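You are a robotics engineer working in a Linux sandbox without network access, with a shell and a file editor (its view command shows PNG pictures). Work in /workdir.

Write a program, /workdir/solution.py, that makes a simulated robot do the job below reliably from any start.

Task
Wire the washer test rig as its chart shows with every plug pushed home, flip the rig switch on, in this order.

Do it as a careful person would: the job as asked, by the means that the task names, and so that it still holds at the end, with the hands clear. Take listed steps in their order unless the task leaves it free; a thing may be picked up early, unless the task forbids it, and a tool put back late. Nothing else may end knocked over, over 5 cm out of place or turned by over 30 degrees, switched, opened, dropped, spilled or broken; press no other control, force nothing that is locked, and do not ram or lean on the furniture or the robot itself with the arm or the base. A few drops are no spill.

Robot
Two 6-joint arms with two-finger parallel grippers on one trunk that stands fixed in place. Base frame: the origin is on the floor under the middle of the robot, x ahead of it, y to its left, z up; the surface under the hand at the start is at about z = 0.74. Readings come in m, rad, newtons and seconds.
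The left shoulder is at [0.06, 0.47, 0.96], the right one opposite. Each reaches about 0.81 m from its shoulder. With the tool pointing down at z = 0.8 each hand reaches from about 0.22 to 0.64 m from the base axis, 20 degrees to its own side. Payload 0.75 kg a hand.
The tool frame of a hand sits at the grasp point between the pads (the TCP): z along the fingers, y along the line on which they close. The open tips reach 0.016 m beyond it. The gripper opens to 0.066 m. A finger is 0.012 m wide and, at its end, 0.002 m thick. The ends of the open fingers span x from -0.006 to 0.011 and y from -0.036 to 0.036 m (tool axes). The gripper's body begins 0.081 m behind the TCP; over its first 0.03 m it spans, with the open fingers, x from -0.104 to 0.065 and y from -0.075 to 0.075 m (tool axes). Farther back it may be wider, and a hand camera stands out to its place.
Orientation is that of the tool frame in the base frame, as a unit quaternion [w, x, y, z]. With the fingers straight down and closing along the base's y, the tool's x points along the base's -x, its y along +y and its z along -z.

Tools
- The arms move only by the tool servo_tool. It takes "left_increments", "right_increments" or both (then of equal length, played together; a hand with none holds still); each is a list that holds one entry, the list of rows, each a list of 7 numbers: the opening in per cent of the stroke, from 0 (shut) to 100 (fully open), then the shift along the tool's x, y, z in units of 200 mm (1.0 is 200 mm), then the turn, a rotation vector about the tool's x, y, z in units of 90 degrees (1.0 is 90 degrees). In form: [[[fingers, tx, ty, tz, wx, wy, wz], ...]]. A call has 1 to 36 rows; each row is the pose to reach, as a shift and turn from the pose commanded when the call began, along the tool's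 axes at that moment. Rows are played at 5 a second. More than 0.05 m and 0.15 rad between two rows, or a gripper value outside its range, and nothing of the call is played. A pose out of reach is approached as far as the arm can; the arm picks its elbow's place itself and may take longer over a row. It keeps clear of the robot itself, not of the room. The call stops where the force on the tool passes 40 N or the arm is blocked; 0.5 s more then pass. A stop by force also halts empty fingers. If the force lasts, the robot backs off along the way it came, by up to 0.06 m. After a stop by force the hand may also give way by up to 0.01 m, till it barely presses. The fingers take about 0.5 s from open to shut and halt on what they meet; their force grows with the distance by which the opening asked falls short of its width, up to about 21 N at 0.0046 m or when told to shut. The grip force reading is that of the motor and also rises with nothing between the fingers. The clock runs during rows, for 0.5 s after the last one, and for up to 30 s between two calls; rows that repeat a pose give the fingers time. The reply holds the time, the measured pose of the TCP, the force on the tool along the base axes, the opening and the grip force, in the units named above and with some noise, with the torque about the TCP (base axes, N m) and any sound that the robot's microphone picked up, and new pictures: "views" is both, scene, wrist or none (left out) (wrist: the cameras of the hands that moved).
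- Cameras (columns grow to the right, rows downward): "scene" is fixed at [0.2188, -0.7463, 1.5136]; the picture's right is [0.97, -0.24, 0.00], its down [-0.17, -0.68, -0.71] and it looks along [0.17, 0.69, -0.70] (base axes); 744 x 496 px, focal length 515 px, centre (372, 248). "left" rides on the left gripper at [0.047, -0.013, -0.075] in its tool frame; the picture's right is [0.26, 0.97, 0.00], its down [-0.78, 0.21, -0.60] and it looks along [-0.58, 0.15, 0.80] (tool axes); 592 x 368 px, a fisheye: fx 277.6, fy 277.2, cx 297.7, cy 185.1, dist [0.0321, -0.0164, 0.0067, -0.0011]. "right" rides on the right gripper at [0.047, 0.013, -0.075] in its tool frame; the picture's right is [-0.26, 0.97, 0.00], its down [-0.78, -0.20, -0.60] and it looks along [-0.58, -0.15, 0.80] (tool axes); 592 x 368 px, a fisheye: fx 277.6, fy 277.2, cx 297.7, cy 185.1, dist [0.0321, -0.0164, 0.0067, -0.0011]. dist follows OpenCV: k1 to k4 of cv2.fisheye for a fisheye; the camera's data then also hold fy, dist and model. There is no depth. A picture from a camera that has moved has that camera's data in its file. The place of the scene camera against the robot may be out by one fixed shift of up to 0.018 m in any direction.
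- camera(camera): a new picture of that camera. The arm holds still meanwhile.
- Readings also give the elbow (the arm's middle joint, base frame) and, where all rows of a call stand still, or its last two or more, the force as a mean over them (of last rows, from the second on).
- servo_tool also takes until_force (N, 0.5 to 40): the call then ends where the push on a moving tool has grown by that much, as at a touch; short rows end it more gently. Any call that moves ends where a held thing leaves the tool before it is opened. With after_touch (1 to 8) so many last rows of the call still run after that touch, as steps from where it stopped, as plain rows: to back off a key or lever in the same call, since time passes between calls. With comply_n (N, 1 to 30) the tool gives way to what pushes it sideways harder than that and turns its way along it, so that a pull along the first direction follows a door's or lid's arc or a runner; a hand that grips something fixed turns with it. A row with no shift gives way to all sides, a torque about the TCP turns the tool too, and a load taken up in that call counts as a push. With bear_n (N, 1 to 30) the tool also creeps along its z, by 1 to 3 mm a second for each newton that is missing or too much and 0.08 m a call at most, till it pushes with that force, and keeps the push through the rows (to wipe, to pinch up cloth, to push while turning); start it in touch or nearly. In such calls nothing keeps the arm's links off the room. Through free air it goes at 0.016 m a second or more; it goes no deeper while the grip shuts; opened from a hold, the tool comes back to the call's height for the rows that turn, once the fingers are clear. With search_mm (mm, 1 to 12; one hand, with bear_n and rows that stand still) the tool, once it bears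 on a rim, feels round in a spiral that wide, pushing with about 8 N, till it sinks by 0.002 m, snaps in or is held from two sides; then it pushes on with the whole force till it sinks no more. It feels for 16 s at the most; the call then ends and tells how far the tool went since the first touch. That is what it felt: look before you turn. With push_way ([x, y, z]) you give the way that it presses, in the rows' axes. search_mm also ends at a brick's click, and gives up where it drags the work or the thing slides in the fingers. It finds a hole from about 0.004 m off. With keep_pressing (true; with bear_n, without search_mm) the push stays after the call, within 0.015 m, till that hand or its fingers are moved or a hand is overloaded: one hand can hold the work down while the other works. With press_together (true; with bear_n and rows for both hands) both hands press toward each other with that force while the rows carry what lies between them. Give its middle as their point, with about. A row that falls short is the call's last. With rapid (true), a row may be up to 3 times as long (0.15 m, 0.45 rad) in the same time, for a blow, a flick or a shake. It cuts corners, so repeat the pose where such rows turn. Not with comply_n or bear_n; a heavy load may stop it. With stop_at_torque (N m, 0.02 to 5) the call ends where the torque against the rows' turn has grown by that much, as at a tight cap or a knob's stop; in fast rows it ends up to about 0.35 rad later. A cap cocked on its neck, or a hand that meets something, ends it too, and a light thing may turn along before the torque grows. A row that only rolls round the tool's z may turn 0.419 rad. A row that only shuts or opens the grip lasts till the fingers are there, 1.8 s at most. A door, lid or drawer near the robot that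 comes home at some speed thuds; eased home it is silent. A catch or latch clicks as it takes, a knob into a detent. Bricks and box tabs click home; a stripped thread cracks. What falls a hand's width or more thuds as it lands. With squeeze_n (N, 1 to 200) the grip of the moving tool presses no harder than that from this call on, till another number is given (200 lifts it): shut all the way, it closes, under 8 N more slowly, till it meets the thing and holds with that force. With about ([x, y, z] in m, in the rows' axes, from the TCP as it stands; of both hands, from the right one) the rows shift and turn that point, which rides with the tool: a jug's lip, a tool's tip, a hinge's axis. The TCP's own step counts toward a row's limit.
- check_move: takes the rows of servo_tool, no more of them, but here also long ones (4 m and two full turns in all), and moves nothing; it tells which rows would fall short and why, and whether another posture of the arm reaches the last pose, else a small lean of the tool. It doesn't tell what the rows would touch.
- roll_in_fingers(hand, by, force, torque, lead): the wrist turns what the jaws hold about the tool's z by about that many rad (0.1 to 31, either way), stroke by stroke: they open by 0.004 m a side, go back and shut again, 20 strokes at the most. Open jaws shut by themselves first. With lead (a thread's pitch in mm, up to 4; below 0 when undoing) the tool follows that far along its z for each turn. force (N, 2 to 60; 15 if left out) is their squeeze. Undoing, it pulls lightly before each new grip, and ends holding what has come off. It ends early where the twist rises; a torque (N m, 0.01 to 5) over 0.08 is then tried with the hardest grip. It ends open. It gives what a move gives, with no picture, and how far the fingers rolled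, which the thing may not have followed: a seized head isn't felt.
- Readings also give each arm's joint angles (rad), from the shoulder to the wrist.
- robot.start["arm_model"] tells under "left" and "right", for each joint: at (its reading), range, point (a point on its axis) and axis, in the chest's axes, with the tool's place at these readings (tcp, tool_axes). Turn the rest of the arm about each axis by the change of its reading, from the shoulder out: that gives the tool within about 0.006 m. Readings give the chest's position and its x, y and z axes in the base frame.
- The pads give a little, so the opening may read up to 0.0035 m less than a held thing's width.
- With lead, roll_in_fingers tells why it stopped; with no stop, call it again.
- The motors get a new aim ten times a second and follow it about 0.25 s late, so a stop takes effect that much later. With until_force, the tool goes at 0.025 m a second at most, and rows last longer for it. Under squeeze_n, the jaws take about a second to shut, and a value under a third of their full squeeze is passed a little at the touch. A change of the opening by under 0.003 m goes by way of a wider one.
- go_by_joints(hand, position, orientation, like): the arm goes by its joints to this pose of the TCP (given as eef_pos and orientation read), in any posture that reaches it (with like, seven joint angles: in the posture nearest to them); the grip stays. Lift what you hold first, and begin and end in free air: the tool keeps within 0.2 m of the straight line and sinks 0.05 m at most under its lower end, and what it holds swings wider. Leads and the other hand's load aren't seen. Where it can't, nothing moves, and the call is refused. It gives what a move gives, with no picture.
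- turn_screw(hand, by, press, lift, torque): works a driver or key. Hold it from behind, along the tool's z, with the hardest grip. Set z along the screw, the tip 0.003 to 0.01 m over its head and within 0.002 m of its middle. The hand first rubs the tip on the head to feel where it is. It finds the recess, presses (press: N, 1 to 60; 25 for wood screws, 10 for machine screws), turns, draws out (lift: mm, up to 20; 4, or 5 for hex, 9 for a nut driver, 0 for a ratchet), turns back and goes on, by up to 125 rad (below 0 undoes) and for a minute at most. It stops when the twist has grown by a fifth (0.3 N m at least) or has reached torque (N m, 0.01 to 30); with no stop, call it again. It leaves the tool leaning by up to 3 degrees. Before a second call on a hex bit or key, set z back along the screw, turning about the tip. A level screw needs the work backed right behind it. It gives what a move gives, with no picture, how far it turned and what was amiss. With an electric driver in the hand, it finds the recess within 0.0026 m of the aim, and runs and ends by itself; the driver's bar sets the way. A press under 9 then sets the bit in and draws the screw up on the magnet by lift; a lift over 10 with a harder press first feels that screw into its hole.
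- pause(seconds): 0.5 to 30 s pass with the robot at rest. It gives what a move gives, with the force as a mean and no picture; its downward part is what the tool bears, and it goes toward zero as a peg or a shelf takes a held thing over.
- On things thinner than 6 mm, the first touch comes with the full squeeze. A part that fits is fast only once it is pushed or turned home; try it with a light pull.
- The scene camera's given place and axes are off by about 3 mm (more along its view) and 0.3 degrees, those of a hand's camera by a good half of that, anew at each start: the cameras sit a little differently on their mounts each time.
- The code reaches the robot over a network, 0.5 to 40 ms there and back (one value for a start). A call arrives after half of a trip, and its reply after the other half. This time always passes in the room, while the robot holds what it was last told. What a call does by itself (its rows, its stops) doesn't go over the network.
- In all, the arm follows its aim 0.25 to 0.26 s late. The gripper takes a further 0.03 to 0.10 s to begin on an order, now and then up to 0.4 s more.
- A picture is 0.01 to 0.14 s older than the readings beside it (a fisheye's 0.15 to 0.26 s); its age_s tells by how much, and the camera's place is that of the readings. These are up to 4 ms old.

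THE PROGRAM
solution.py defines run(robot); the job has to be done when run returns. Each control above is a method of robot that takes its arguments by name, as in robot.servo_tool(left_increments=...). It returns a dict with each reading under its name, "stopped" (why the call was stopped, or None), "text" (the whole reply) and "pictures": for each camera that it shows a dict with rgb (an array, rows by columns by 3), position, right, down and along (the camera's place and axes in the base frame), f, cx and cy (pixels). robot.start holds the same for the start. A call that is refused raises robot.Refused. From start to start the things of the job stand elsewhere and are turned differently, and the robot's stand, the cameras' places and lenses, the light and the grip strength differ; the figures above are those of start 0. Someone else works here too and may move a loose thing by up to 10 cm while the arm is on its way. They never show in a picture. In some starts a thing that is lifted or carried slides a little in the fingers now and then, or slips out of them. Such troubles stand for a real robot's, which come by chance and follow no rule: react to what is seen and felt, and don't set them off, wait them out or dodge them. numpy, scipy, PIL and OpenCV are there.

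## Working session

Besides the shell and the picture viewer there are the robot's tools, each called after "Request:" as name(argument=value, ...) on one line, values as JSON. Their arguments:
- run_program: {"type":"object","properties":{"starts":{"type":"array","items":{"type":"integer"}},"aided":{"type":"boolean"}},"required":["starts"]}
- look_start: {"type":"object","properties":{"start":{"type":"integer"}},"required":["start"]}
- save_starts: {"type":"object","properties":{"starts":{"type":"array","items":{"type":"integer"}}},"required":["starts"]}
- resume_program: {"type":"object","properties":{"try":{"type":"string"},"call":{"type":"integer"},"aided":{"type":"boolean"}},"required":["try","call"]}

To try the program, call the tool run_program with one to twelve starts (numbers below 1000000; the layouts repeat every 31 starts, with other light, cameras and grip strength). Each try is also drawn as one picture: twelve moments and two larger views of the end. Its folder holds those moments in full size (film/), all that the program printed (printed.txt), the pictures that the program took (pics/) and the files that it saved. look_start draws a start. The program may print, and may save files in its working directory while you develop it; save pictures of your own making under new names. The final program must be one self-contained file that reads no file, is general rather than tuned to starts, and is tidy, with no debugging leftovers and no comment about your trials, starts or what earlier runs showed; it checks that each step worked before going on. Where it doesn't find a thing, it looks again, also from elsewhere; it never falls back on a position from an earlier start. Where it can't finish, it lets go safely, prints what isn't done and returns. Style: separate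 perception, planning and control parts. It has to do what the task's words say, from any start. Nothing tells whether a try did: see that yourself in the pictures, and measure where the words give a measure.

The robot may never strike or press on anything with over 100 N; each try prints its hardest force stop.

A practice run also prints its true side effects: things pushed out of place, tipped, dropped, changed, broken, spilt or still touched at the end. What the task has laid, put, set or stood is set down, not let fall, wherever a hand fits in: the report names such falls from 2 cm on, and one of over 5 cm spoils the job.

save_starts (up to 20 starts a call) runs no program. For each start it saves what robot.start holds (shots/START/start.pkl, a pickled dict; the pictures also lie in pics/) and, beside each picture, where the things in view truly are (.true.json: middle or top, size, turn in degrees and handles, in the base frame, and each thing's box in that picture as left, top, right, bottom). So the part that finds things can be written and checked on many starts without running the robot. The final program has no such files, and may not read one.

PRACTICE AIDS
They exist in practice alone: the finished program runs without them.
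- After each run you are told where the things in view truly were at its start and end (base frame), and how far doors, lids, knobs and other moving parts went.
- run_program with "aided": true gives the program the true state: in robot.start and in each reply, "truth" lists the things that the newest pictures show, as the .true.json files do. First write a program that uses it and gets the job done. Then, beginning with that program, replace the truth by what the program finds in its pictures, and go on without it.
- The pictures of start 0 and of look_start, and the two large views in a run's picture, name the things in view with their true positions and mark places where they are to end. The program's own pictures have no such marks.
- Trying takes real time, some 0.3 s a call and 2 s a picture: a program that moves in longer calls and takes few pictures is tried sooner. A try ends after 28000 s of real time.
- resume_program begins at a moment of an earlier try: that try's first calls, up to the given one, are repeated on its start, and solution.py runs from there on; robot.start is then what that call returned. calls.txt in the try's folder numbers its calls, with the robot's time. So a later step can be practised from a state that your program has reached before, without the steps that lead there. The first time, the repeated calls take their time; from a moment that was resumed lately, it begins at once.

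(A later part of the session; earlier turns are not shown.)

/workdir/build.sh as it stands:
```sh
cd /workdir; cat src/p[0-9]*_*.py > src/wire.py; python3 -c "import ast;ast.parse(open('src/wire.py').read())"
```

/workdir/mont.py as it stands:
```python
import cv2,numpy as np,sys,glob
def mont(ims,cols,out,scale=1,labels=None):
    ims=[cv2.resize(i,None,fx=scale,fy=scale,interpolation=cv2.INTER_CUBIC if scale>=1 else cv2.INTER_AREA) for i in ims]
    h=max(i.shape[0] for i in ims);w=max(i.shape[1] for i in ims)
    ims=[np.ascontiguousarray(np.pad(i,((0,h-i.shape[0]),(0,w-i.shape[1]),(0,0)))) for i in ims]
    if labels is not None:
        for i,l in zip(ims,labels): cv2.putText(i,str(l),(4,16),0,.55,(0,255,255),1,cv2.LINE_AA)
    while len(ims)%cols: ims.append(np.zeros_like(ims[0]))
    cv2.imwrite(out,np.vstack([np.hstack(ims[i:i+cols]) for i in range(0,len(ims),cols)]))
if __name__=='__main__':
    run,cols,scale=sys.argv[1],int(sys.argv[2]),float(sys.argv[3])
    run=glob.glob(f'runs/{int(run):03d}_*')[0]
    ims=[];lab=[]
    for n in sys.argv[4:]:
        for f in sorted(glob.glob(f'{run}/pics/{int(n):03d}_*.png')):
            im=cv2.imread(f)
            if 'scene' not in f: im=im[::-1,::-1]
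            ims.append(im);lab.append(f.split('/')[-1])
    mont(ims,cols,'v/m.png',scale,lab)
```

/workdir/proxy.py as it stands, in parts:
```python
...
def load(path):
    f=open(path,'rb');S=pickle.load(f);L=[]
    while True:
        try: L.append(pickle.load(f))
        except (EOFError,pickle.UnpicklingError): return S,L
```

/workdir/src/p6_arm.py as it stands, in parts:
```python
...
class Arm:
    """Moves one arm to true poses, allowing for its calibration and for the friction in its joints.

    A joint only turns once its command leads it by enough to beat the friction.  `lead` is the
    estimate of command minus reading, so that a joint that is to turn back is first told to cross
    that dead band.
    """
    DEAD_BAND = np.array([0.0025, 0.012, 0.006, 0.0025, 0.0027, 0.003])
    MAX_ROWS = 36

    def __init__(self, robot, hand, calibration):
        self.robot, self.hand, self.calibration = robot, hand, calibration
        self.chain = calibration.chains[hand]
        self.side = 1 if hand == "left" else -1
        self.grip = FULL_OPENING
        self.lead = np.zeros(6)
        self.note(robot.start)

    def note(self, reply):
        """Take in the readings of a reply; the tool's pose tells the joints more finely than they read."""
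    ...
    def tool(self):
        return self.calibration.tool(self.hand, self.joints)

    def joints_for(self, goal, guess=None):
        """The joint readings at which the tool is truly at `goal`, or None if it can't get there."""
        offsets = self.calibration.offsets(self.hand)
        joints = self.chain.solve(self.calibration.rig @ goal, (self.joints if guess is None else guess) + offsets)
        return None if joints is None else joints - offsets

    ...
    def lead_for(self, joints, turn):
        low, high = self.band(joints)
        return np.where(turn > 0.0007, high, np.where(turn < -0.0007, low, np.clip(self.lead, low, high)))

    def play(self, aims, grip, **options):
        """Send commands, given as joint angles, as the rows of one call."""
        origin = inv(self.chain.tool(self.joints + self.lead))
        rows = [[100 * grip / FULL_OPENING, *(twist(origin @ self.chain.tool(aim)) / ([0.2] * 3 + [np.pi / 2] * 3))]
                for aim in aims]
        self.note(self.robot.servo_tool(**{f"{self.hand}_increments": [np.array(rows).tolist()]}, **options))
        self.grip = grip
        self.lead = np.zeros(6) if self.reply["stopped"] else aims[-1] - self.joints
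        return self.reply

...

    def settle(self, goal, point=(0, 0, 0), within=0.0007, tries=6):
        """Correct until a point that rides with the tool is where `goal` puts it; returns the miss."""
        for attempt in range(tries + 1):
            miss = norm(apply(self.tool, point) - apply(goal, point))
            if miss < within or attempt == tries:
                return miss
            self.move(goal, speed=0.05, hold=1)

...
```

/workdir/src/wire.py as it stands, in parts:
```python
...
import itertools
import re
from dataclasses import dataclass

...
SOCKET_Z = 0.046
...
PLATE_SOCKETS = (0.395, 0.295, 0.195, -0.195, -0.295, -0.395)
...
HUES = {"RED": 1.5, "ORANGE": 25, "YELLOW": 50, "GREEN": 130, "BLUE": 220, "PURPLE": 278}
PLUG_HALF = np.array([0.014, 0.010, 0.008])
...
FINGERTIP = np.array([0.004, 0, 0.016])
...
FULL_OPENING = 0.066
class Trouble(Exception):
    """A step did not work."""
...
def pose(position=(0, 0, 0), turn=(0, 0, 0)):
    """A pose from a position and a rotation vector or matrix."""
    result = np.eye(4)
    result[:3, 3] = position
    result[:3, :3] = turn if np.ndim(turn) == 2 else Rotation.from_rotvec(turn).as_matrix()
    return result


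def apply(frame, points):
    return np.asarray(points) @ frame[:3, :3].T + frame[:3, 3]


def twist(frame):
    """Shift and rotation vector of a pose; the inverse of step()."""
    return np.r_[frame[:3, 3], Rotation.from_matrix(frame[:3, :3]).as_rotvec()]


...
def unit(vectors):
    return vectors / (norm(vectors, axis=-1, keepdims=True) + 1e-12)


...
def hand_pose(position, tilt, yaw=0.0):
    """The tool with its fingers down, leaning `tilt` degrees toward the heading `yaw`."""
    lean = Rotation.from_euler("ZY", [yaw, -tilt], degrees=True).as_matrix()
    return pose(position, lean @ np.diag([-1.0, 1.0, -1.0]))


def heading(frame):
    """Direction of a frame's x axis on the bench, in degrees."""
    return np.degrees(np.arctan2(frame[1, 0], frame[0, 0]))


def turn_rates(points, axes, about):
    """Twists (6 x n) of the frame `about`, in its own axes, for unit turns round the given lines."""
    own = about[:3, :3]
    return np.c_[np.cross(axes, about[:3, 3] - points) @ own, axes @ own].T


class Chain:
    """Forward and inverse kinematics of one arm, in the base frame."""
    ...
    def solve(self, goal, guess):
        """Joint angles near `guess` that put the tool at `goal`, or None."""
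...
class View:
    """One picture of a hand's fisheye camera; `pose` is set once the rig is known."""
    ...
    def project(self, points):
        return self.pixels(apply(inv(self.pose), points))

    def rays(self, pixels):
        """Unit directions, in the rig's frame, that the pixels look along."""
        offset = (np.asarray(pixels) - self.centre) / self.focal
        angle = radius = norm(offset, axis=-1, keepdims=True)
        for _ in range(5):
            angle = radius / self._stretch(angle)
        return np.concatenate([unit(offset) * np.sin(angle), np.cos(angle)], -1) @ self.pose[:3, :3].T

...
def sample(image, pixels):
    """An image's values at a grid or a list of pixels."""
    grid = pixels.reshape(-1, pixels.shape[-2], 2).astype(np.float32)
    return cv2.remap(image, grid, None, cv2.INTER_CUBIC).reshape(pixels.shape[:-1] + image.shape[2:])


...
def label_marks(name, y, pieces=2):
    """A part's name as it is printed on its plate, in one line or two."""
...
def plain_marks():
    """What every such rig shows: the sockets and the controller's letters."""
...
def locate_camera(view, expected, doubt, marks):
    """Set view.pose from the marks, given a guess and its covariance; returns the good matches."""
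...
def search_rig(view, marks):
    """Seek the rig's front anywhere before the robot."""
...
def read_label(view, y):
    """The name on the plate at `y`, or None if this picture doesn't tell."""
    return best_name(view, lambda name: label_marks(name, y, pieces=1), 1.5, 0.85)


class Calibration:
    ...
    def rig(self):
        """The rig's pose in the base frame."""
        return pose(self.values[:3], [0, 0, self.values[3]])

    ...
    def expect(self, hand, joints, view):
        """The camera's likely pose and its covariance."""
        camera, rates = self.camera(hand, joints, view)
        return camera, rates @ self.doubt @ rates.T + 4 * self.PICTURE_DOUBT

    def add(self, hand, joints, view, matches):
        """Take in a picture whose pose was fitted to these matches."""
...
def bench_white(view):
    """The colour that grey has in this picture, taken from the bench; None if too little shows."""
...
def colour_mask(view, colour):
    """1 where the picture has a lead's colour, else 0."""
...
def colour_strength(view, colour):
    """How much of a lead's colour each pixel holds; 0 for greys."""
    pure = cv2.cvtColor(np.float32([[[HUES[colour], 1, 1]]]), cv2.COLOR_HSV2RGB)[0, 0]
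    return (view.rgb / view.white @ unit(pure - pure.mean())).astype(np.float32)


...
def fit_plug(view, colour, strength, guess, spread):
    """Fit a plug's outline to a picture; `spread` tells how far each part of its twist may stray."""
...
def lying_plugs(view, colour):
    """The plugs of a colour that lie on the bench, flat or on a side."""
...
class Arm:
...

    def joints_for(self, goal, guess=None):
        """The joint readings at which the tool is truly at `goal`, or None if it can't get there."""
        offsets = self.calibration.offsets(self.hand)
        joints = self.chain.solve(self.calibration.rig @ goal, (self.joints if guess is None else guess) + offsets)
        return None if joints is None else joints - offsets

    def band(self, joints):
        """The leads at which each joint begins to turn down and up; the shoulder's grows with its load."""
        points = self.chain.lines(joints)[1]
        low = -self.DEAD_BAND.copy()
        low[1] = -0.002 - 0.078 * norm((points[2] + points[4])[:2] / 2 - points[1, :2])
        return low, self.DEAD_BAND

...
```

```bash
cd /workdir; python3 - <<'E'
s=open('src/p6_arm.py').read()
a=s.index('    def play(');b=s.index('    def settle(')
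new='''    def rows_through(self, aims):
        """The commands with more put between them, so that no step is too long for a row."""
        rows = [self.joints + self.lead]
        for aim in aims:
            change = twist(inv(self.chain.tool(rows[-1])) @ self.chain.tool(aim))
            rows += list(np.linspace(rows[-1], aim, int(max(norm(change[:3]) / 0.045, norm(change[3:]) / 0.135)) + 2)[1:])
        return rows[1:]

    def play(self, aims, grip, **options):
        """Send commands, given as joint angles, in as few calls as may be; False if they were stopped."""
        aims, self.grip = self.rows_through(aims), grip
        while aims:
            count = len(aims) if len(aims) <= self.MAX_ROWS else self.MAX_ROWS - 6
            batch, aims = aims[:count], aims[count:]
            origin = inv(self.chain.tool(self.joints + self.lead))
            rows = [[100 * grip / FULL_OPENING, *(twist(origin @ self.chain.tool(aim)) / self.ROW_UNITS).tolist()]
                    for aim in batch]
            self.note(self.robot.servo_tool(**{f"{self.hand}_increments": [rows]}, **({} if aims else options)))
            if self.reply["stopped"]:
                self.lead = np.zeros(6)
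                return False
            self.lead = batch[-1] - self.joints
        return True

    def move(self, *goals, grip=None, speed=0.15, hold=2, free=True, **options):
        """Go through poses, evenly in the joints, at `speed` (m/s); `free` says that nothing is touched."""
        target, aims = self.joints, []
        for goal in goals:
            start, target = target, self.joints_for(goal, target)
            if target is None:
                raise Trouble(f"the {self.hand} arm can't reach a pose")
            change = twist(inv(self.chain.tool(start)) @ self.chain.tool(target))
            count = max(norm(change[:3]) * 5 / speed, norm(change[3:]) / 0.1, np.abs(target - start).max() / 0.15)
            ends = [joints + self.lead_for(joints, target - start) for joints in (start, target)]
            aims += list(np.linspace(*ends, int(count) + 2)[1:])
        done = self.play(aims + aims[-1:] * hold, self.grip if grip is None else grip, **options)
        if done and free:
            turned = self.joints - start
            self.lead = self.lead_for(self.joints, turned * (np.abs(turned) > 0.003))
        return done

'''
s=s[:a]+new+s[b:]
s=s.replace("    MAX_ROWS = 36\n","    MAX_ROWS = 36\n    ROW_UNITS = np.array([0.2] * 3 + [np.pi / 2] * 3)\n")
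open('src/p6_arm.py','w').write(s)
E
sh build.sh
```

```text
(no output)
```

Request:
run_program(starts=[3])

```text
start 3: the program ran to its end; ended at 72 s after 24 calls; force stops 0; side effects: none; picture: runs/010_start3/film.png
truly, at the start (base frame, m): blue lead middle [0.269, 0.199, 0.743]; blue plug middle [0.403, 0.004, 0.748], turned -88.0 degrees; blue plug middle [0.392, 0.403, 0.748], turned -88.0 degrees; green lead middle [0.283, 0.201, 0.743]; green plug middle [0.361, 0.044, 0.748], turned -96.0 degrees; green plug middle [0.398, 0.332, 0.748], turned -97.0 degrees; red lead middle [0.304, 0.177, 0.743]; red plug middle [0.399, 0.116, 0.748], turned -70.0 degrees; red plug middle [0.339, 0.285, 0.748], turned -70.0 degrees; yellow lead middle [0.321, -0.273, 0.743]; yellow plug middle [0.406, -0.198, 0.748], turned -101.0 degrees; yellow plug middle [0.372, -0.374, 0.748], turned -101.0 degrees; orange lead middle [0.298, -0.309, 0.743]; orange plug middle [0.373, -0.151, 0.748], turned -81.0 degrees; orange plug middle [0.418, -0.438, 0.748], turned -81.0 degrees; purple lead middle [0.256, -0.292, 0.743]
truly, at the end (base frame, m): blue lead middle [0.269, 0.199, 0.743]; blue plug middle [0.403, 0.004, 0.748], turned -88.0 degrees; blue plug middle [0.392, 0.403, 0.748], turned -88.0 degrees; green lead middle [0.283, 0.201, 0.743]; green plug middle [0.361, 0.044, 0.748], turned -96.0 degrees; green plug middle [0.398, 0.332, 0.748], turned -97.0 degrees; red lead middle [0.304, 0.177, 0.743]; red plug middle [0.399, 0.116, 0.748], turned -70.0 degrees; red plug middle [0.339, 0.285, 0.748], turned -70.0 degrees; yellow lead middle [0.321, -0.273, 0.743]; yellow plug middle [0.406, -0.198, 0.748], turned -101.0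 degrees; yellow plug middle [0.372, -0.374, 0.748], turned -101.0 degrees; orange lead middle [0.298, -0.309, 0.743]; orange plug middle [0.373, -0.151, 0.748], turned -81.0 degrees; orange plug middle [0.418, -0.438, 0.748], turned -81.0 degrees; purple lead middle [0.256, -0.292, 0.743]
({'A': 'BLUE', 'B': 'RED', 'C': 'PURPLE', 'D': 'GREEN', 'E': 'ORANGE', 'F': 'YELLOW'}, {'A': 'DRAIN PUMP', 'B': 'DOOR LOCK', 'C': 'MOTOR', 'D': 'INLET VALVE', 'E': 'HEAT SENSOR', 'F': 'LEVEL SWITCH'})
({'A': 'BLUE', 'B': 'RED', 'C': 'PURPLE', 'D': 'GREEN', 'E': 'ORANGE', 'F': 'YELLOW'}, {'A': 'DRAIN PUMP', 'B': 'DOOR LOCK', 'C': 'MOTOR', 'D': 'INLET VALVE', 'E': 'HEAT SENSOR'})
```

```bash
cd /workdir; cat > an13.py <<'E'
import sys;sys.path.insert(0,'src')
from wire import *
import pickle
from mont import mont
O=pickle.load(open('runs/010_start3/out.pkl','rb'))
ims=[];lab=[]
for tag,h,v,TL,TR in O:
    if tag in('chart','over','sw'): ims.append(v.rgb[::-1,::-1,::-1]);lab.append(f'{tag} {h} {v.n}')
mont(ims,3,'v/m.png',1,lab)
ims=[]
for n,(tag,h,v,TL,TR) in enumerate([o for o in O if o[0]=='side']):
    a,z=np.meshgrid(np.arange(.14,-.14,-.0005),np.arange(-.24,.04,.0005))
    P=np.stack([a,0*a,z],-1) if n<2 else np.stack([0*a,a,z],-1)
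    im=np.ascontiguousarray(np.clip(255*(sample(v.rgb,v.project(apply(TL,P)))[...,::-1]/255.)**.55,0,255).astype(np.uint8))
    for k in range(0,561,40):
        cv2.line(im,(k,0),(k,560),(0,160,0) if k!=280 else (0,0,255),1);cv2.line(im,(0,k),(560,k),(0,160,0) if k!=480 else (0,0,255),1)
    ims.append(im);print(apply(inv(TL),v.pose[:3,3]))
mont(ims,3,'v/m2.png')
E
python3 an13.py
```

```text
[ 0.0244733  -0.3116417  -0.06598966]
[ 0.02298093 -0.31303219 -0.05507322]
[-0.30569771 -0.07345472 -0.05928893]
```

View /workdir/v/m.png

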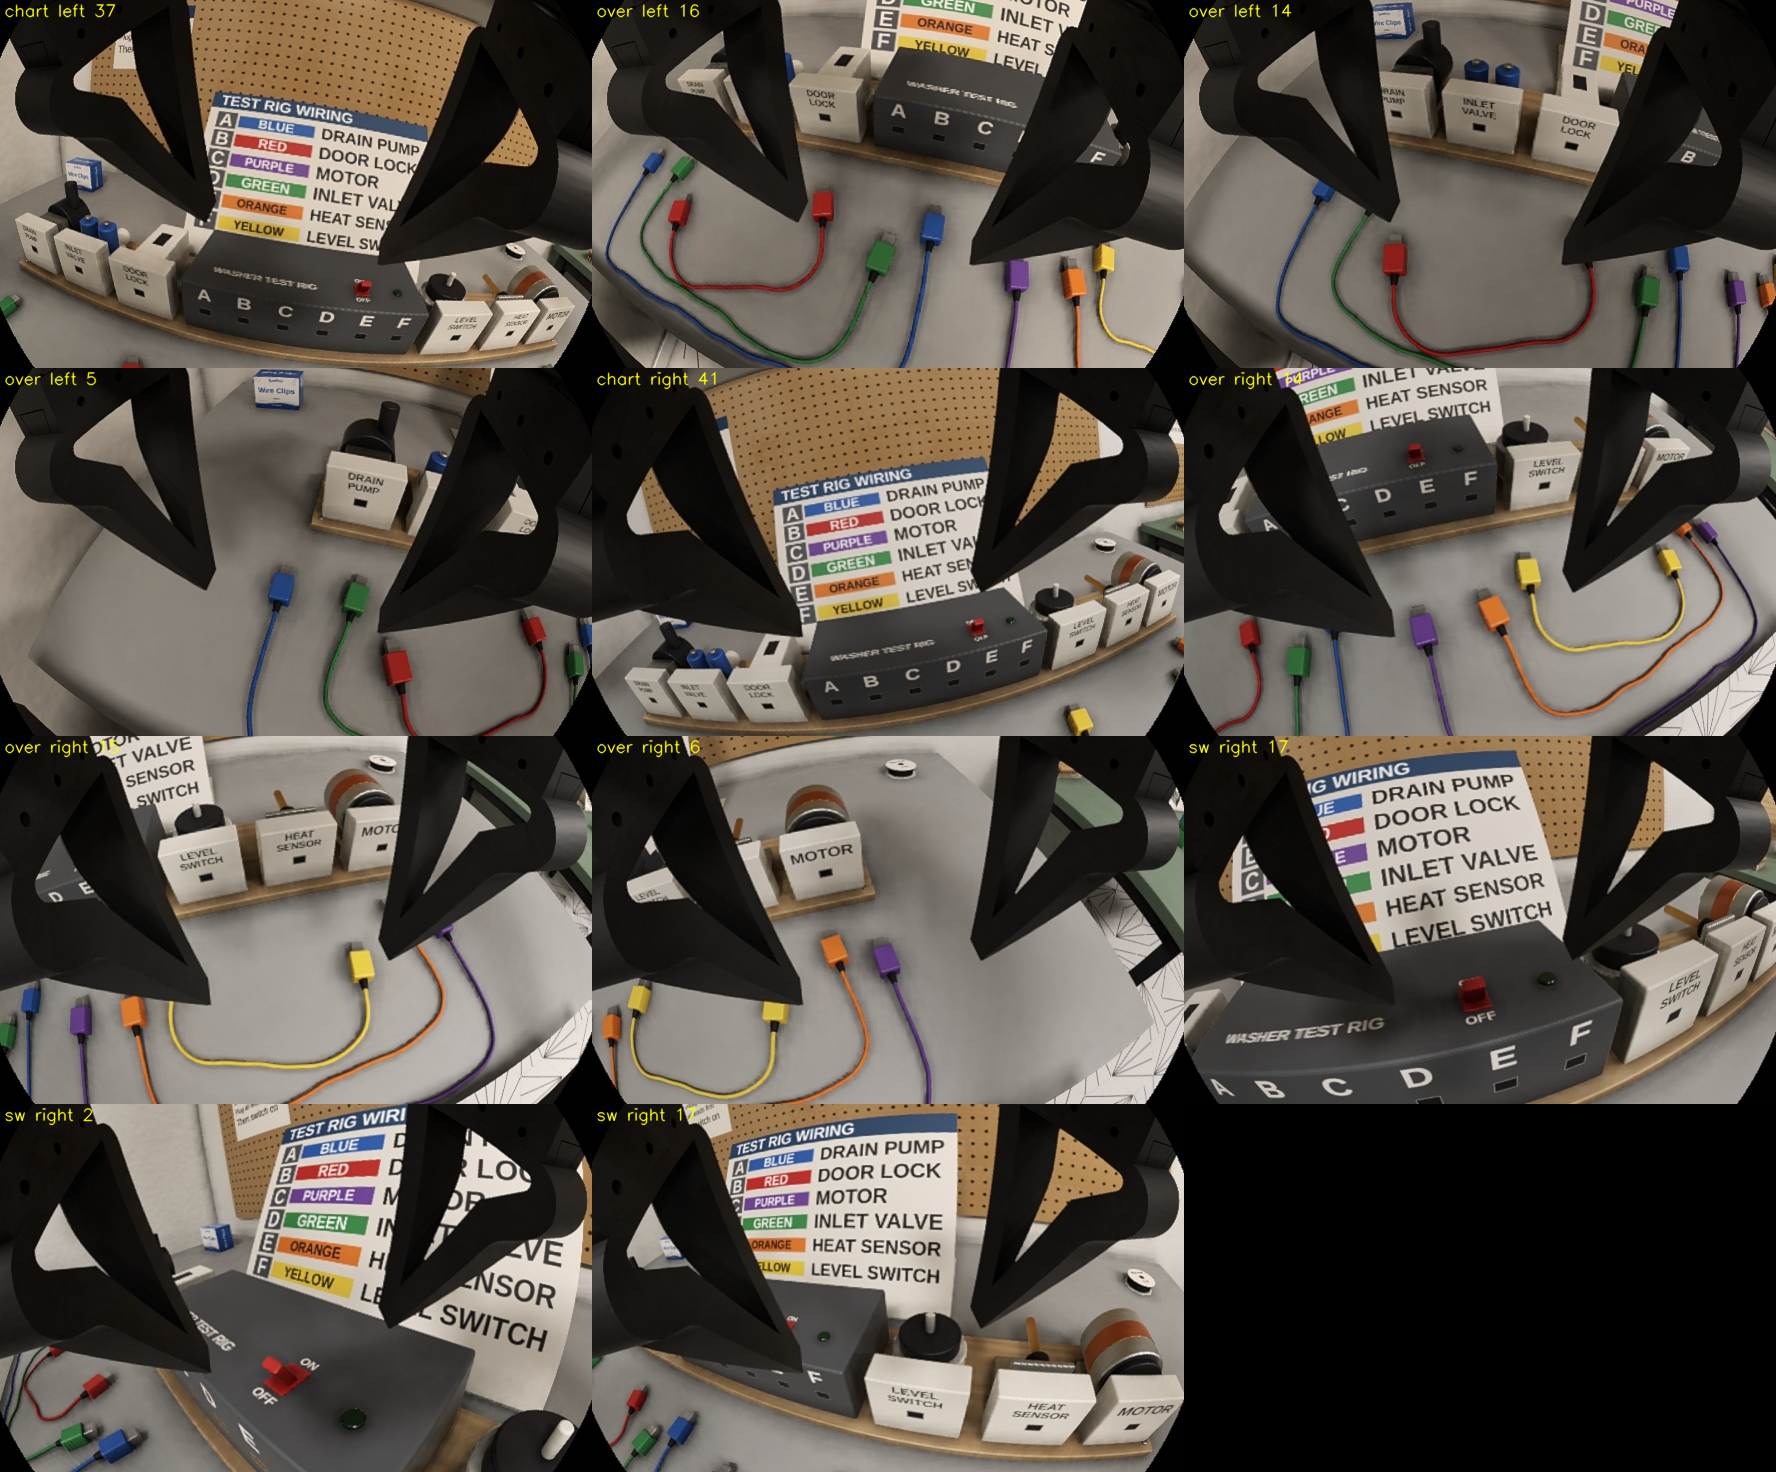

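View /workdir/v/m2.png

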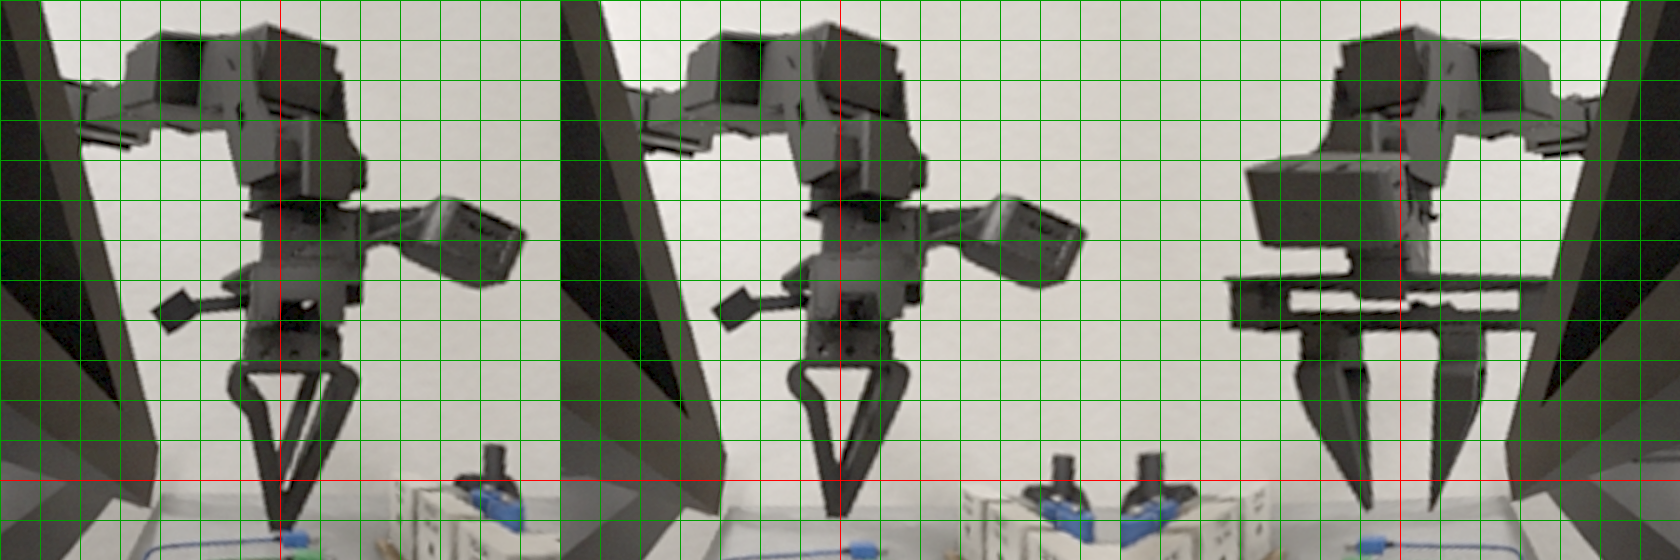

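```bash
cd /workdir; cat > sw2.py <<'E'
import sys;sys.path.insert(0,'src')
from wire import *
import pickle
from mont import mont
from scipy.optimize import minimize
np.set_printoptions(suppress=True,linewidth=200,precision=1)
O=pickle.load(open('runs/010_start3/out.pkl','rb'));V6=pickle.load(open('views6.pkl','rb'))
V=[o[2] for o in O if o[0]=='sw'][:2]+[v for s,k,v in V6 if (s,k) in ((5,36),(2,36),(5,29),(5,7),(5,26))]
c=np.array([.03,-.06,.095]);C=np.array(list(itertools.product((-1,1),repeat=3)))
D=[]
for v in V:
    u=v.project(c);r=.028/norm(c-v.pose[:3,3])*277;s=100/r;A=np.array([[-s,0,100+s*u[0]],[0,-s,100+s*u[1]]])
    D.append((v,A,cv2.warpAffine(colour_mask(v,'RED'),A,(200,200)),cv2.warpAffine(v.rgb[...,::-1],A,(200,200),flags=cv2.INTER_CUBIC)))
def shapes(p):
    x,y,z,ang,l,w,t,bx,by=p/1000
    return [apply(pose([x,y,z],[0,-np.radians(ang*1000),0]),C*[t/2,w/2,l/2]+[0,0,l/2]),C*[bx/2,by/2,.001]+[x,y,.087]]
def draw(p,v,A,n=1):
    im=np.zeros((200,200),np.uint8)
    for k,P in enumerate(shapes(p)):
        if k and v.pose[2,3]<.09: continue
        cv2.fillConvexPoly(im,cv2.convexHull(((v.project(P)@A[:,:2].T+A[:,2])*16).astype(np.int32)),255,cv2.LINE_AA,4)
    return im/255
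cost=lambda p:sum(((draw(p,v,A)-m)**2).sum() for v,A,m,_ in D[:5]+D[6:])
p=np.array([35,-60,87,28,22,12,8,26,16.])
for k in range(3): p=minimize(cost,p,method='Nelder-Mead',options=dict(initial_simplex=p+np.r_[np.zeros((1,9)),np.eye(9)*2],maxfev=900)).x;print(p,cost(p))
ims=[]
for v,A,m,im in D:
    im=im.copy()
    for P in shapes(p):
        for a in v.project(P)@A[:,:2].T+A[:,2]: cv2.circle(im,tuple(a.round().astype(int)),1,(0,255,255),-1)
    ims.append(im)
mont(ims,4,'v/m.png',1.8)
for v in V[:2]:
    m=colour_mask(v,'GREEN');u=v.project(np.array([.04,-.105,.088]));yy,xx=np.nonzero(m);ok=np.hypot(xx-u[0],yy-u[1])<30
    d=v.rays(np.array([xx[ok].mean(),yy[ok].mean()]));o=v.pose[:3,3];print((o+d*(.088-o[2])/d[2])*1000,np.median(v.rgb[yy[ok],xx[ok]],0))
E
python3 sw2.py
```

```text
[ 34.9 -60.2  90.6  32.6  14.4  10.8   6.4  21.   15.9] 1290.9320234746467
[ 35.  -60.1  90.6  32.7  14.4  10.7   6.4  21.1  15.9] 1287.6479145081432
[ 35.  -60.1  90.6  32.7  14.4  10.7   6.4  21.   16. ] 1284.8102586185817
[nan nan nan] [nan nan nan]
[  35.8 -105.7   88. ] [16. 26. 13.]/workdir/sw2.py:35: RuntimeWarning: Mean of empty slice.
  d=v.rays(np.array([xx[ok].mean(),yy[ok].mean()]));o=v.pose[:3,3];print((o+d*(.088-o[2])/d[2])*1000,np.median(v.rgb[yy[ok],xx[ok]],0))
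numpy/_core/_methods.py:144: RuntimeWarning: invalid value encountered in scalar divide
  ret = ret.dtype.type(ret / rcount)
numpy/_core/fromnumeric.py:3860: RuntimeWarning: Mean of empty slice.
  return _methods._mean(a, axis=axis, dtype=dtype,
numpy/_core/_methods.py:136: RuntimeWarning: invalid value encountered in divide
  ret = um.true_divide(
```

View /workdir/v/m.png

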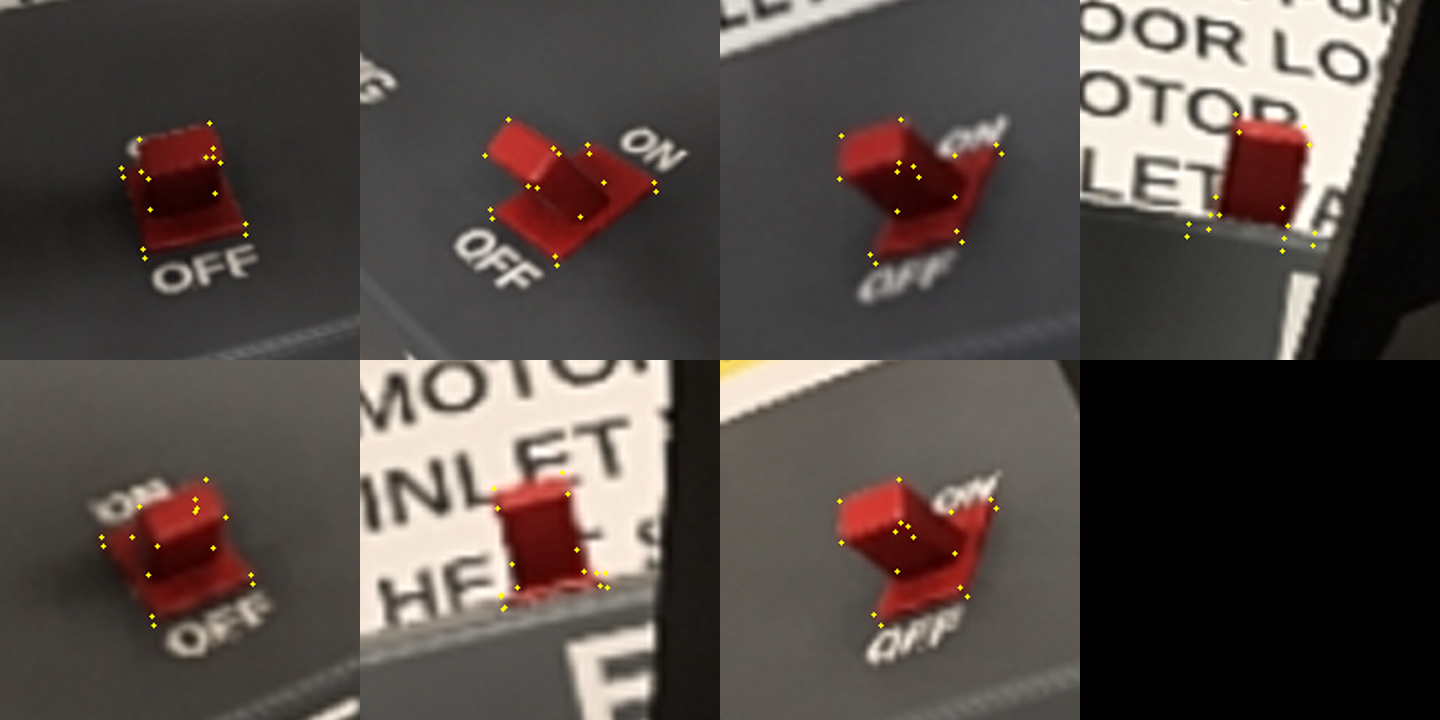

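```bash
cd /workdir; rm src/p7_tmp.py; cat >> src/p4_chart.py <<'E'
# ======================================================================================
# Perception: the switch
# ======================================================================================
LEVER_PIVOT = np.array([0.035, -0.060, 0.088])
LEVER_HALF = np.array([0.003, 0.005, 0.0085])
LEVER_THROW = np.radians(30)
LEVER_PLATE_HALF = np.array([0.0105, 0.008, 0.001])
CORNERS = np.array(list(itertools.product((-1, 1), repeat=3)))


def silhouette(view, points):
    sheet = np.zeros(view.grey.shape, np.uint8)
    return cv2.fillConvexPoly(sheet, cv2.convexHull(np.int32(16 * view.project(points))), 1, shift=4) > 0


def switch_is_on(view):
    """Whether the red lever leans away from the robot; None if the picture doesn't tell."""
    lever = CORNERS * LEVER_HALF + [0, 0, LEVER_HALF[2]]
    off, on = (silhouette(view, apply(pose(LEVER_PIVOT, [0, lean, 0]), lever)) for lean in (-LEVER_THROW, LEVER_THROW))
    plate = silhouette(view, LEVER_PIVOT + CORNERS * LEVER_PLATE_HALF)
    red = colour_mask(view, "RED")
    red_off, red_on = (red[own].sum() / max(own.sum(), 10) for own in (off & ~on & ~plate, on & ~off & ~plate))
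    print("   switch", red_off, red_on, (off & ~on & ~plate).sum(), (on & ~off & ~plate).sum())  #dbg
    return None if abs(red_on - red_off) < 0.3 else bool(red_on > red_off)


# ======================================================================================
# Perception: what is known of the bench
# ======================================================================================
@dataclass
class Socket:
    """A socket and the colour of the plug that belongs in it."""
    name: str
    y: float
    colour: str
    filled: bool = False
    tries: int = 0

    @property
    def home(self):
        """The pose of a plug that is pushed home in it."""
        return pose([-PLUG_HALF[0], self.y, SOCKET_Z])


class Eyes:
    """Places the hands' pictures against the rig, and remembers the labels and loose plugs in them."""

    def __init__(self, calibration):
        self.calibration = calibration
        self.marks = plain_marks()
        self.plates = {}
        self.whites = {}
        self.loose = {colour: [] for colour in HUES}

    def has_found_rig(self, hand):
        return hand in self.whites

    def place(self, hand, joints, picture):
        """The picture as a View with its pose; None if this hand has yet to find the rig."""
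        view = View(picture)
        if self.has_found_rig(hand):
            matches = locate_camera(view, *self.calibration.expect(hand, joints, view), self.marks)
        else:
            matches = search_rig(view, self.marks)
            if len(matches.points) < 7 or np.ptp(matches.points[:, 1]) < 0.12:
                return None
        if len(matches.points):
            self.calibration.add(hand, joints, view, matches)
        for y in set(PLATE_SOCKETS) - set(self.plates.values()):
            if (name := read_label(view, y)) and name not in self.plates:
                self.plates[name] = y
                self.marks += label_marks(name, y)
        white = bench_white(view)
        view.white = self.whites[hand] = self.whites.get(hand, np.ones(3)) if white is None else white
        view.n = len(matches.points)  #dbg
        return view

    def note_plugs(self, view, sockets):
        """Remember the loose plugs in a picture, the latest sightings first."""
        for colour in HUES:
            own = [socket for socket in sockets if socket.colour == colour]
            wanted = sum(not socket.filled for socket in own)
            if wanted:
                seen = [plug for plug in lying_plugs(view, colour) if plug.fit > 0.65
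                        and not any(in_line(view, plug.at, socket.home[:3, 3]) for socket in own if socket.filled)]
                seen.sort(key=lambda plug: -plug.fit)
                earlier = self.loose[colour]
                for plug in seen:
                    earlier = without_nearest(earlier, plug.at, 0.05 if len(seen + earlier) <= wanted else 0.15)
                self.loose[colour] = (seen + earlier)[:wanted]

    def forget(self, plug):
        self.loose[plug.colour] = without_nearest(self.loose[plug.colour], plug.at, 0.05)


def in_line(view, first, second):
    """Whether two places would be taken for each other in a picture."""
    return norm(np.cross(unit(first - view.pose[:3, 3]), second - view.pose[:3, 3])) < 0.015


def nearest(plugs, place, within):
    near = [plug for plug in plugs if norm(plug.at - place) < within]
    return min(near, key=lambda plug: norm(plug.at - place), default=None)


def without_nearest(plugs, place, within):
    gone = nearest(plugs, place, within)
    return [plug for plug in plugs if plug is not gone]


E
cat >> src/p3_plug.py <<'E'
SEATED_SPREAD = np.array([0.006, 0.001, 0.001, 0.03, 0.03, 0.03])


def seated_plug(view, colour, home):
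    """The plug in or partly in the socket where `home` is its place."""
    strength = colour_strength(view, colour)
    fits = [fit_plug(view, colour, strength, pose([-out, 0, 0]) @ home, SEATED_SPREAD) for out in (0, 0.004, 0.008)]
    return fits[0] if fits[0].fit > 0.8 else max(fits, key=lambda plug: plug.fit)


def room_beside(view, plug):
    """How much free bench there is to the left and to the right of a plug, before another lead."""
    others = np.max([colour_mask(view, colour) for colour in HUES if colour != plug.colour], 0)
    widths = np.arange(0.001, 0.02, 0.001)
    room = []
    for side in (1, -1):
        strip = [[[x, side * (PLUG_HALF[1] + width), -0.003] for x in np.linspace(-0.007, 0.007, 8)] for width in widths]
        taken = (sample(others, view.project(apply(level(plug.pose), strip))) > 0.5).sum(1) > 1
        room.append(widths[taken.argmax()] if taken.any() else widths[-1])
    return room


E
python3 - <<'E'
s=open('/workdir/src/p0_head.py').read()
s=s.replace('''def turn_rates(''','''def level(frame):
    """A frame turned upright, with its place and heading kept."""
    return pose(frame[:3, 3], [0, 0, np.radians(heading(frame))])


def turn_rates(''')
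s=s.replace("import re\n","")
open('/workdir/src/p0_head.py','w').write(s)
s=open('/workdir/src/p6_arm.py').read()
a=s.index('    def joints_for(');b=s.index('    def band(')
s=s[:a]+'''    def joints_for(self, goal):
        """The joint readings at which the tool is truly at `goal`, or None if it can't get there."""
        offsets = self.calibration.offsets(self.hand)
        joints = self.chain.reach(self.calibration.rig @ goal)
        return None if joints is None or self.chain.room(joints - offsets).min() < 0 else joints - offsets

'''+s[b:]
s=s.replace("self.joints_for(goal, target)","self.joints_for(goal)")
open('/workdir/src/p6_arm.py','w').write(s)
s=open('/workdir/src/p0_head.py').read()
s=s.rstrip('\n')+'''

    def room(self, joints):
        """How far each joint is from the ends of its range."""
        return np.minimum(joints - self.low, self.high - joints)

    def reach(self, goal):
        """Joint angles for `goal` with the elbow up and the wrist bent downward, or None."""
        away = goal[:3, 3] - 0.2 * goal[:3, 2] - self.points[0]
        joints = self.solve(goal, [-np.arctan2(away[1], away[0]), 0.7, 1.3, 0, 1, -np.arctan2(away[1], away[0])])
        if joints is None:
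            return None
        if joints[4] < 0:
            joints = joints * [1, 1, 1, 1, -1, 1] + [0, 0, 0, np.pi, 0, np.pi]
        return (joints + np.pi) % (2 * np.pi) - np.pi


'''
open('/workdir/src/p0_head.py','w').write(s)
E
cat > build.sh <<'E'
cd /workdir; cat src/p[0-9]*_*.py > src/wire.py; python3 -c "import ast;ast.parse(open('src/wire.py').read())"
grep -v '#dbg$' src/wire.py > src/clean.py; python3 -c "import ast;ast.parse(open('src/clean.py').read())"
E
sh build.sh; cat > t4.py <<'E'
import sys;sys.path.insert(0,'src')
from wire import *
import pickle,time
np.set_printoptions(suppress=True,linewidth=200,precision=2)
S=pickle.load(open('shots/0/start.pkl','rb'));ch=Chain(S,'left')
t=time.time();n=0
for x0,y0 in ((.485,-.1),(.485,.1),(.545,-.1),(.545,.1)):
  print('rig',x0,y0)
  for y in (-.11,-.022,.022,.066,.11,.195,.295,.395):
    line=f'{y:6.3f}'
    for tilt in (10,15,20,25,30,35,40,45):
        q=ch.reach(hand_pose([x0-.013,y0+y,.74+.042],tilt)@pose(-FINGERTIP));n+=1
        line+='|'+(' '*22 if q is None else '%5.2f %4.2f %5.2f %5.2f'%(1.2217-q[1],q[2],q[3],q[4]))
    print(line)
print((time.time()-t)/n)
E
python3 t4.py
```

```text
rig 0.485 -0.1
-0.110|                      |                      |                      |                      |                      |                      |                      |                      
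-0.022|                      |                      |                      |                      |                      |                      |                      |                      
 0.022|                      |                      |                      |                      |                      |                      |                      |                      
 0.066|                      |                      |                      | 0.02 0.48 -0.38  1.24| 0.09 0.65 -0.49  1.12| 0.13 0.76 -0.61  1.04| 0.15 0.84 -0.74  0.99| 0.16 0.90 -0.87  0.96
 0.110| 0.08 0.54 -0.14  1.35| 0.16 0.72 -0.22  1.20| 0.22 0.85 -0.31  1.09| 0.25 0.95 -0.42  1.00| 0.28 1.03 -0.54  0.93| 0.30 1.10 -0.68  0.88| 0.31 1.16 -0.82  0.85| 0.30 1.21 -0.97  0.84
 0.195| 0.40 1.18 -0.14  1.02| 0.44 1.27 -0.24  0.92| 0.47 1.35 -0.35  0.83| 0.49 1.42 -0.48  0.76| 0.50 1.48 -0.64  0.70| 0.51 1.54 -0.82  0.67| 0.51 1.58 -1.01  0.66| 0.50 1.62 -1.20  0.67
 0.295| 0.60 1.57 -0.14  0.82| 0.63 1.64 -0.24  0.71| 0.66 1.71 -0.38  0.62| 0.67 1.78 -0.56  0.54| 0.68 1.84 -0.79  0.49| 0.69 1.89 -1.06  0.47| 0.68 1.94 -1.33  0.49| 0.67 1.98 -1.56  0.54
 0.395| 0.73 1.81 -0.12  0.68| 0.76 1.89 -0.21  0.57| 0.79 1.96 -0.36  0.46| 0.80 2.03 -0.60  0.36| 0.81 2.09 -0.97  0.30| 0.81 2.15 -1.43  0.30| 0.80 2.20 -1.81  0.36| 0.78 2.24 -2.06  0.46
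rig 0.485 0.1
-0.110|                      | 0.03 0.45 -0.21  1.34| 0.12 0.66 -0.30  1.19| 0.17 0.79 -0.41  1.09| 0.21 0.89 -0.52  1.01| 0.23 0.97 -0.65  0.95| 0.24 1.03 -0.78  0.91| 0.24 1.08 -0.93  0.89
-0.022| 0.36 1.09 -0.14  1.07| 0.40 1.19 -0.23  0.96| 0.43 1.27 -0.34  0.87| 0.45 1.34 -0.47  0.80| 0.47 1.41 -0.62  0.74| 0.48 1.46 -0.79  0.70| 0.48 1.51 -0.97  0.69| 0.47 1.55 -1.15  0.70
 0.022| 0.46 1.30 -0.14  0.96| 0.50 1.39 -0.24  0.86| 0.53 1.46 -0.36  0.77| 0.55 1.53 -0.50  0.69| 0.56 1.59 -0.68  0.64| 0.56 1.64 -0.88  0.61| 0.56 1.69 -1.09  0.60| 0.55 1.73 -1.29  0.63
 0.066| 0.55 1.47 -0.14  0.87| 0.58 1.55 -0.24  0.77| 0.61 1.62 -0.37  0.68| 0.63 1.69 -0.54  0.60| 0.64 1.75 -0.74  0.55| 0.64 1.80 -0.98  0.52| 0.64 1.85 -1.22  0.53| 0.63 1.89 -1.44  0.57
 0.110| 0.62 1.61 -0.14  0.79| 0.65 1.69 -0.24  0.69| 0.68 1.76 -0.38  0.59| 0.70 1.82 -0.57  0.51| 0.71 1.88 -0.81  0.46| 0.71 1.94 -1.10  0.44| 0.70 1.98 -1.39  0.46| 0.69 2.02 -1.63  0.52
 0.195| 0.73 1.81 -0.12  0.68| 0.76 1.89 -0.21  0.57| 0.79 1.96 -0.36  0.46| 0.80 2.03 -0.60  0.36| 0.81 2.09 -0.97  0.30| 0.81 2.15 -1.43  0.30| 0.80 2.20 -1.81  0.36| 0.78 2.24 -2.06  0.46
 0.295| 0.80 1.95 -0.06  0.60| 0.84 2.03 -0.12  0.47| 0.86 2.10 -0.22  0.35| 0.88 2.17 -0.45  0.22| 0.89 2.24 -1.11  0.13| 0.88 2.30 -2.12  0.17| 0.87 2.35 -2.52  0.29| 0.85 2.40 -2.67  0.44
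 0.395| 0.82 1.98  0.02  0.59| 0.85 2.06  0.04  0.45| 0.88 2.13  0.08  0.32| 0.89 2.20  0.18  0.18| 0.90 2.27  0.90  0.05| 0.90 2.33  2.75  0.13| 0.89 2.39  2.93  0.28| 0.86 2.43  2.98  0.44
rig 0.545 -0.1
-0.110|                      |                      |                      |                      |                      |                      |                      |                      
-0.022|                      |                      |                      |                      |                      |                      |                      |                      
 0.022|                      |                      |                      |                      |                      |                      |                      |                      
 0.066|                      |                      |                      |                      |                      |                      |                      |-0.04 0.50 -0.76  1.04
 0.110|                      |                      |                      | 0.02 0.48 -0.36  1.19| 0.10 0.67 -0.47  1.05| 0.15 0.79 -0.59  0.96| 0.17 0.89 -0.73  0.89| 0.19 0.96 -0.88  0.85
 0.195| 0.21 0.80 -0.12  1.19| 0.27 0.94 -0.20  1.06| 0.32 1.06 -0.29  0.94| 0.36 1.16 -0.41  0.84| 0.38 1.24 -0.55  0.76| 0.40 1.31 -0.71  0.69| 0.41 1.37 -0.90  0.66| 0.41 1.43 -1.10  0.64
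 0.295| 0.45 1.28 -0.11  0.95| 0.49 1.38 -0.19  0.83| 0.53 1.47 -0.30  0.71| 0.55 1.55 -0.44  0.61| 0.57 1.62 -0.63  0.53| 0.58 1.68 -0.88  0.48| 0.59 1.74 -1.17  0.46| 0.58 1.79 -1.45  0.48
 0.395| 0.59 1.54 -0.09  0.80| 0.63 1.63 -0.16  0.68| 0.66 1.72 -0.26  0.56| 0.68 1.79 -0.42  0.44| 0.70 1.86 -0.68  0.35| 0.70 1.93 -1.09  0.29| 0.70 1.98 -1.57  0.30| 0.69 2.03 -1.95  0.37
rig 0.545 0.1
-0.110|                      |                      |                      |                      |-0.07 0.32 -0.44  1.22| 0.04 0.58 -0.56  1.06| 0.08 0.71 -0.69  0.97| 0.11 0.80 -0.83  0.92
-0.022| 0.14 0.67 -0.12  1.27| 0.22 0.83 -0.20  1.12| 0.27 0.96 -0.29  1.00| 0.31 1.07 -0.40  0.89| 0.34 1.16 -0.53  0.80| 0.36 1.23 -0.69  0.74| 0.37 1.30 -0.86  0.70| 0.37 1.35 -1.05  0.68
 0.022| 0.29 0.97 -0.12  1.11| 0.35 1.09 -0.20  0.98| 0.39 1.19 -0.30  0.87| 0.42 1.28 -0.42  0.77| 0.44 1.36 -0.57  0.69| 0.46 1.43 -0.75  0.63| 0.46 1.49 -0.96  0.60| 0.46 1.54 -1.18  0.59
 0.066| 0.40 1.18 -0.12  1.00| 0.44 1.28 -0.20  0.88| 0.48 1.37 -0.30  0.77| 0.51 1.45 -0.43  0.67| 0.53 1.52 -0.61  0.59| 0.54 1.59 -0.83  0.54| 0.54 1.65 -1.08  0.51| 0.54 1.69 -1.34  0.52
 0.110| 0.48 1.33 -0.11  0.92| 0.52 1.43 -0.19  0.80| 0.55 1.51 -0.30  0.69| 0.58 1.59 -0.44  0.58| 0.60 1.66 -0.64  0.50| 0.60 1.73 -0.91  0.45| 0.61 1.78 -1.22  0.43| 0.60 1.83 -1.51  0.46
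 0.195| 0.59 1.54 -0.09  0.80| 0.63 1.63 -0.16  0.68| 0.66 1.72 -0.26  0.56| 0.68 1.79 -0.42  0.44| 0.70 1.86 -0.68  0.35| 0.70 1.93 -1.09  0.29| 0.70 1.98 -1.57  0.30| 0.69 2.03 -1.95  0.37
 0.295| 0.66 1.68 -0.04  0.73| 0.70 1.77 -0.08  0.59| 0.73 1.85 -0.14  0.46| 0.75 1.93 -0.26  0.32| 0.77 2.00 -0.53  0.20| 0.77 2.07 -1.36  0.12| 0.77 2.13 -2.29  0.19| 0.76 2.18 -2.60  0.32
 0.395| 0.67 1.71  0.02  0.71| 0.71 1.80  0.03  0.57| 0.74 1.88  0.05  0.44| 0.77 1.96  0.09  0.29| 0.78 2.03  0.23  0.15| 0.79 2.10  1.54  0.04| 0.78 2.16  2.83  0.16| 0.77 2.21  2.96  0.31
0.002498805522918701
```

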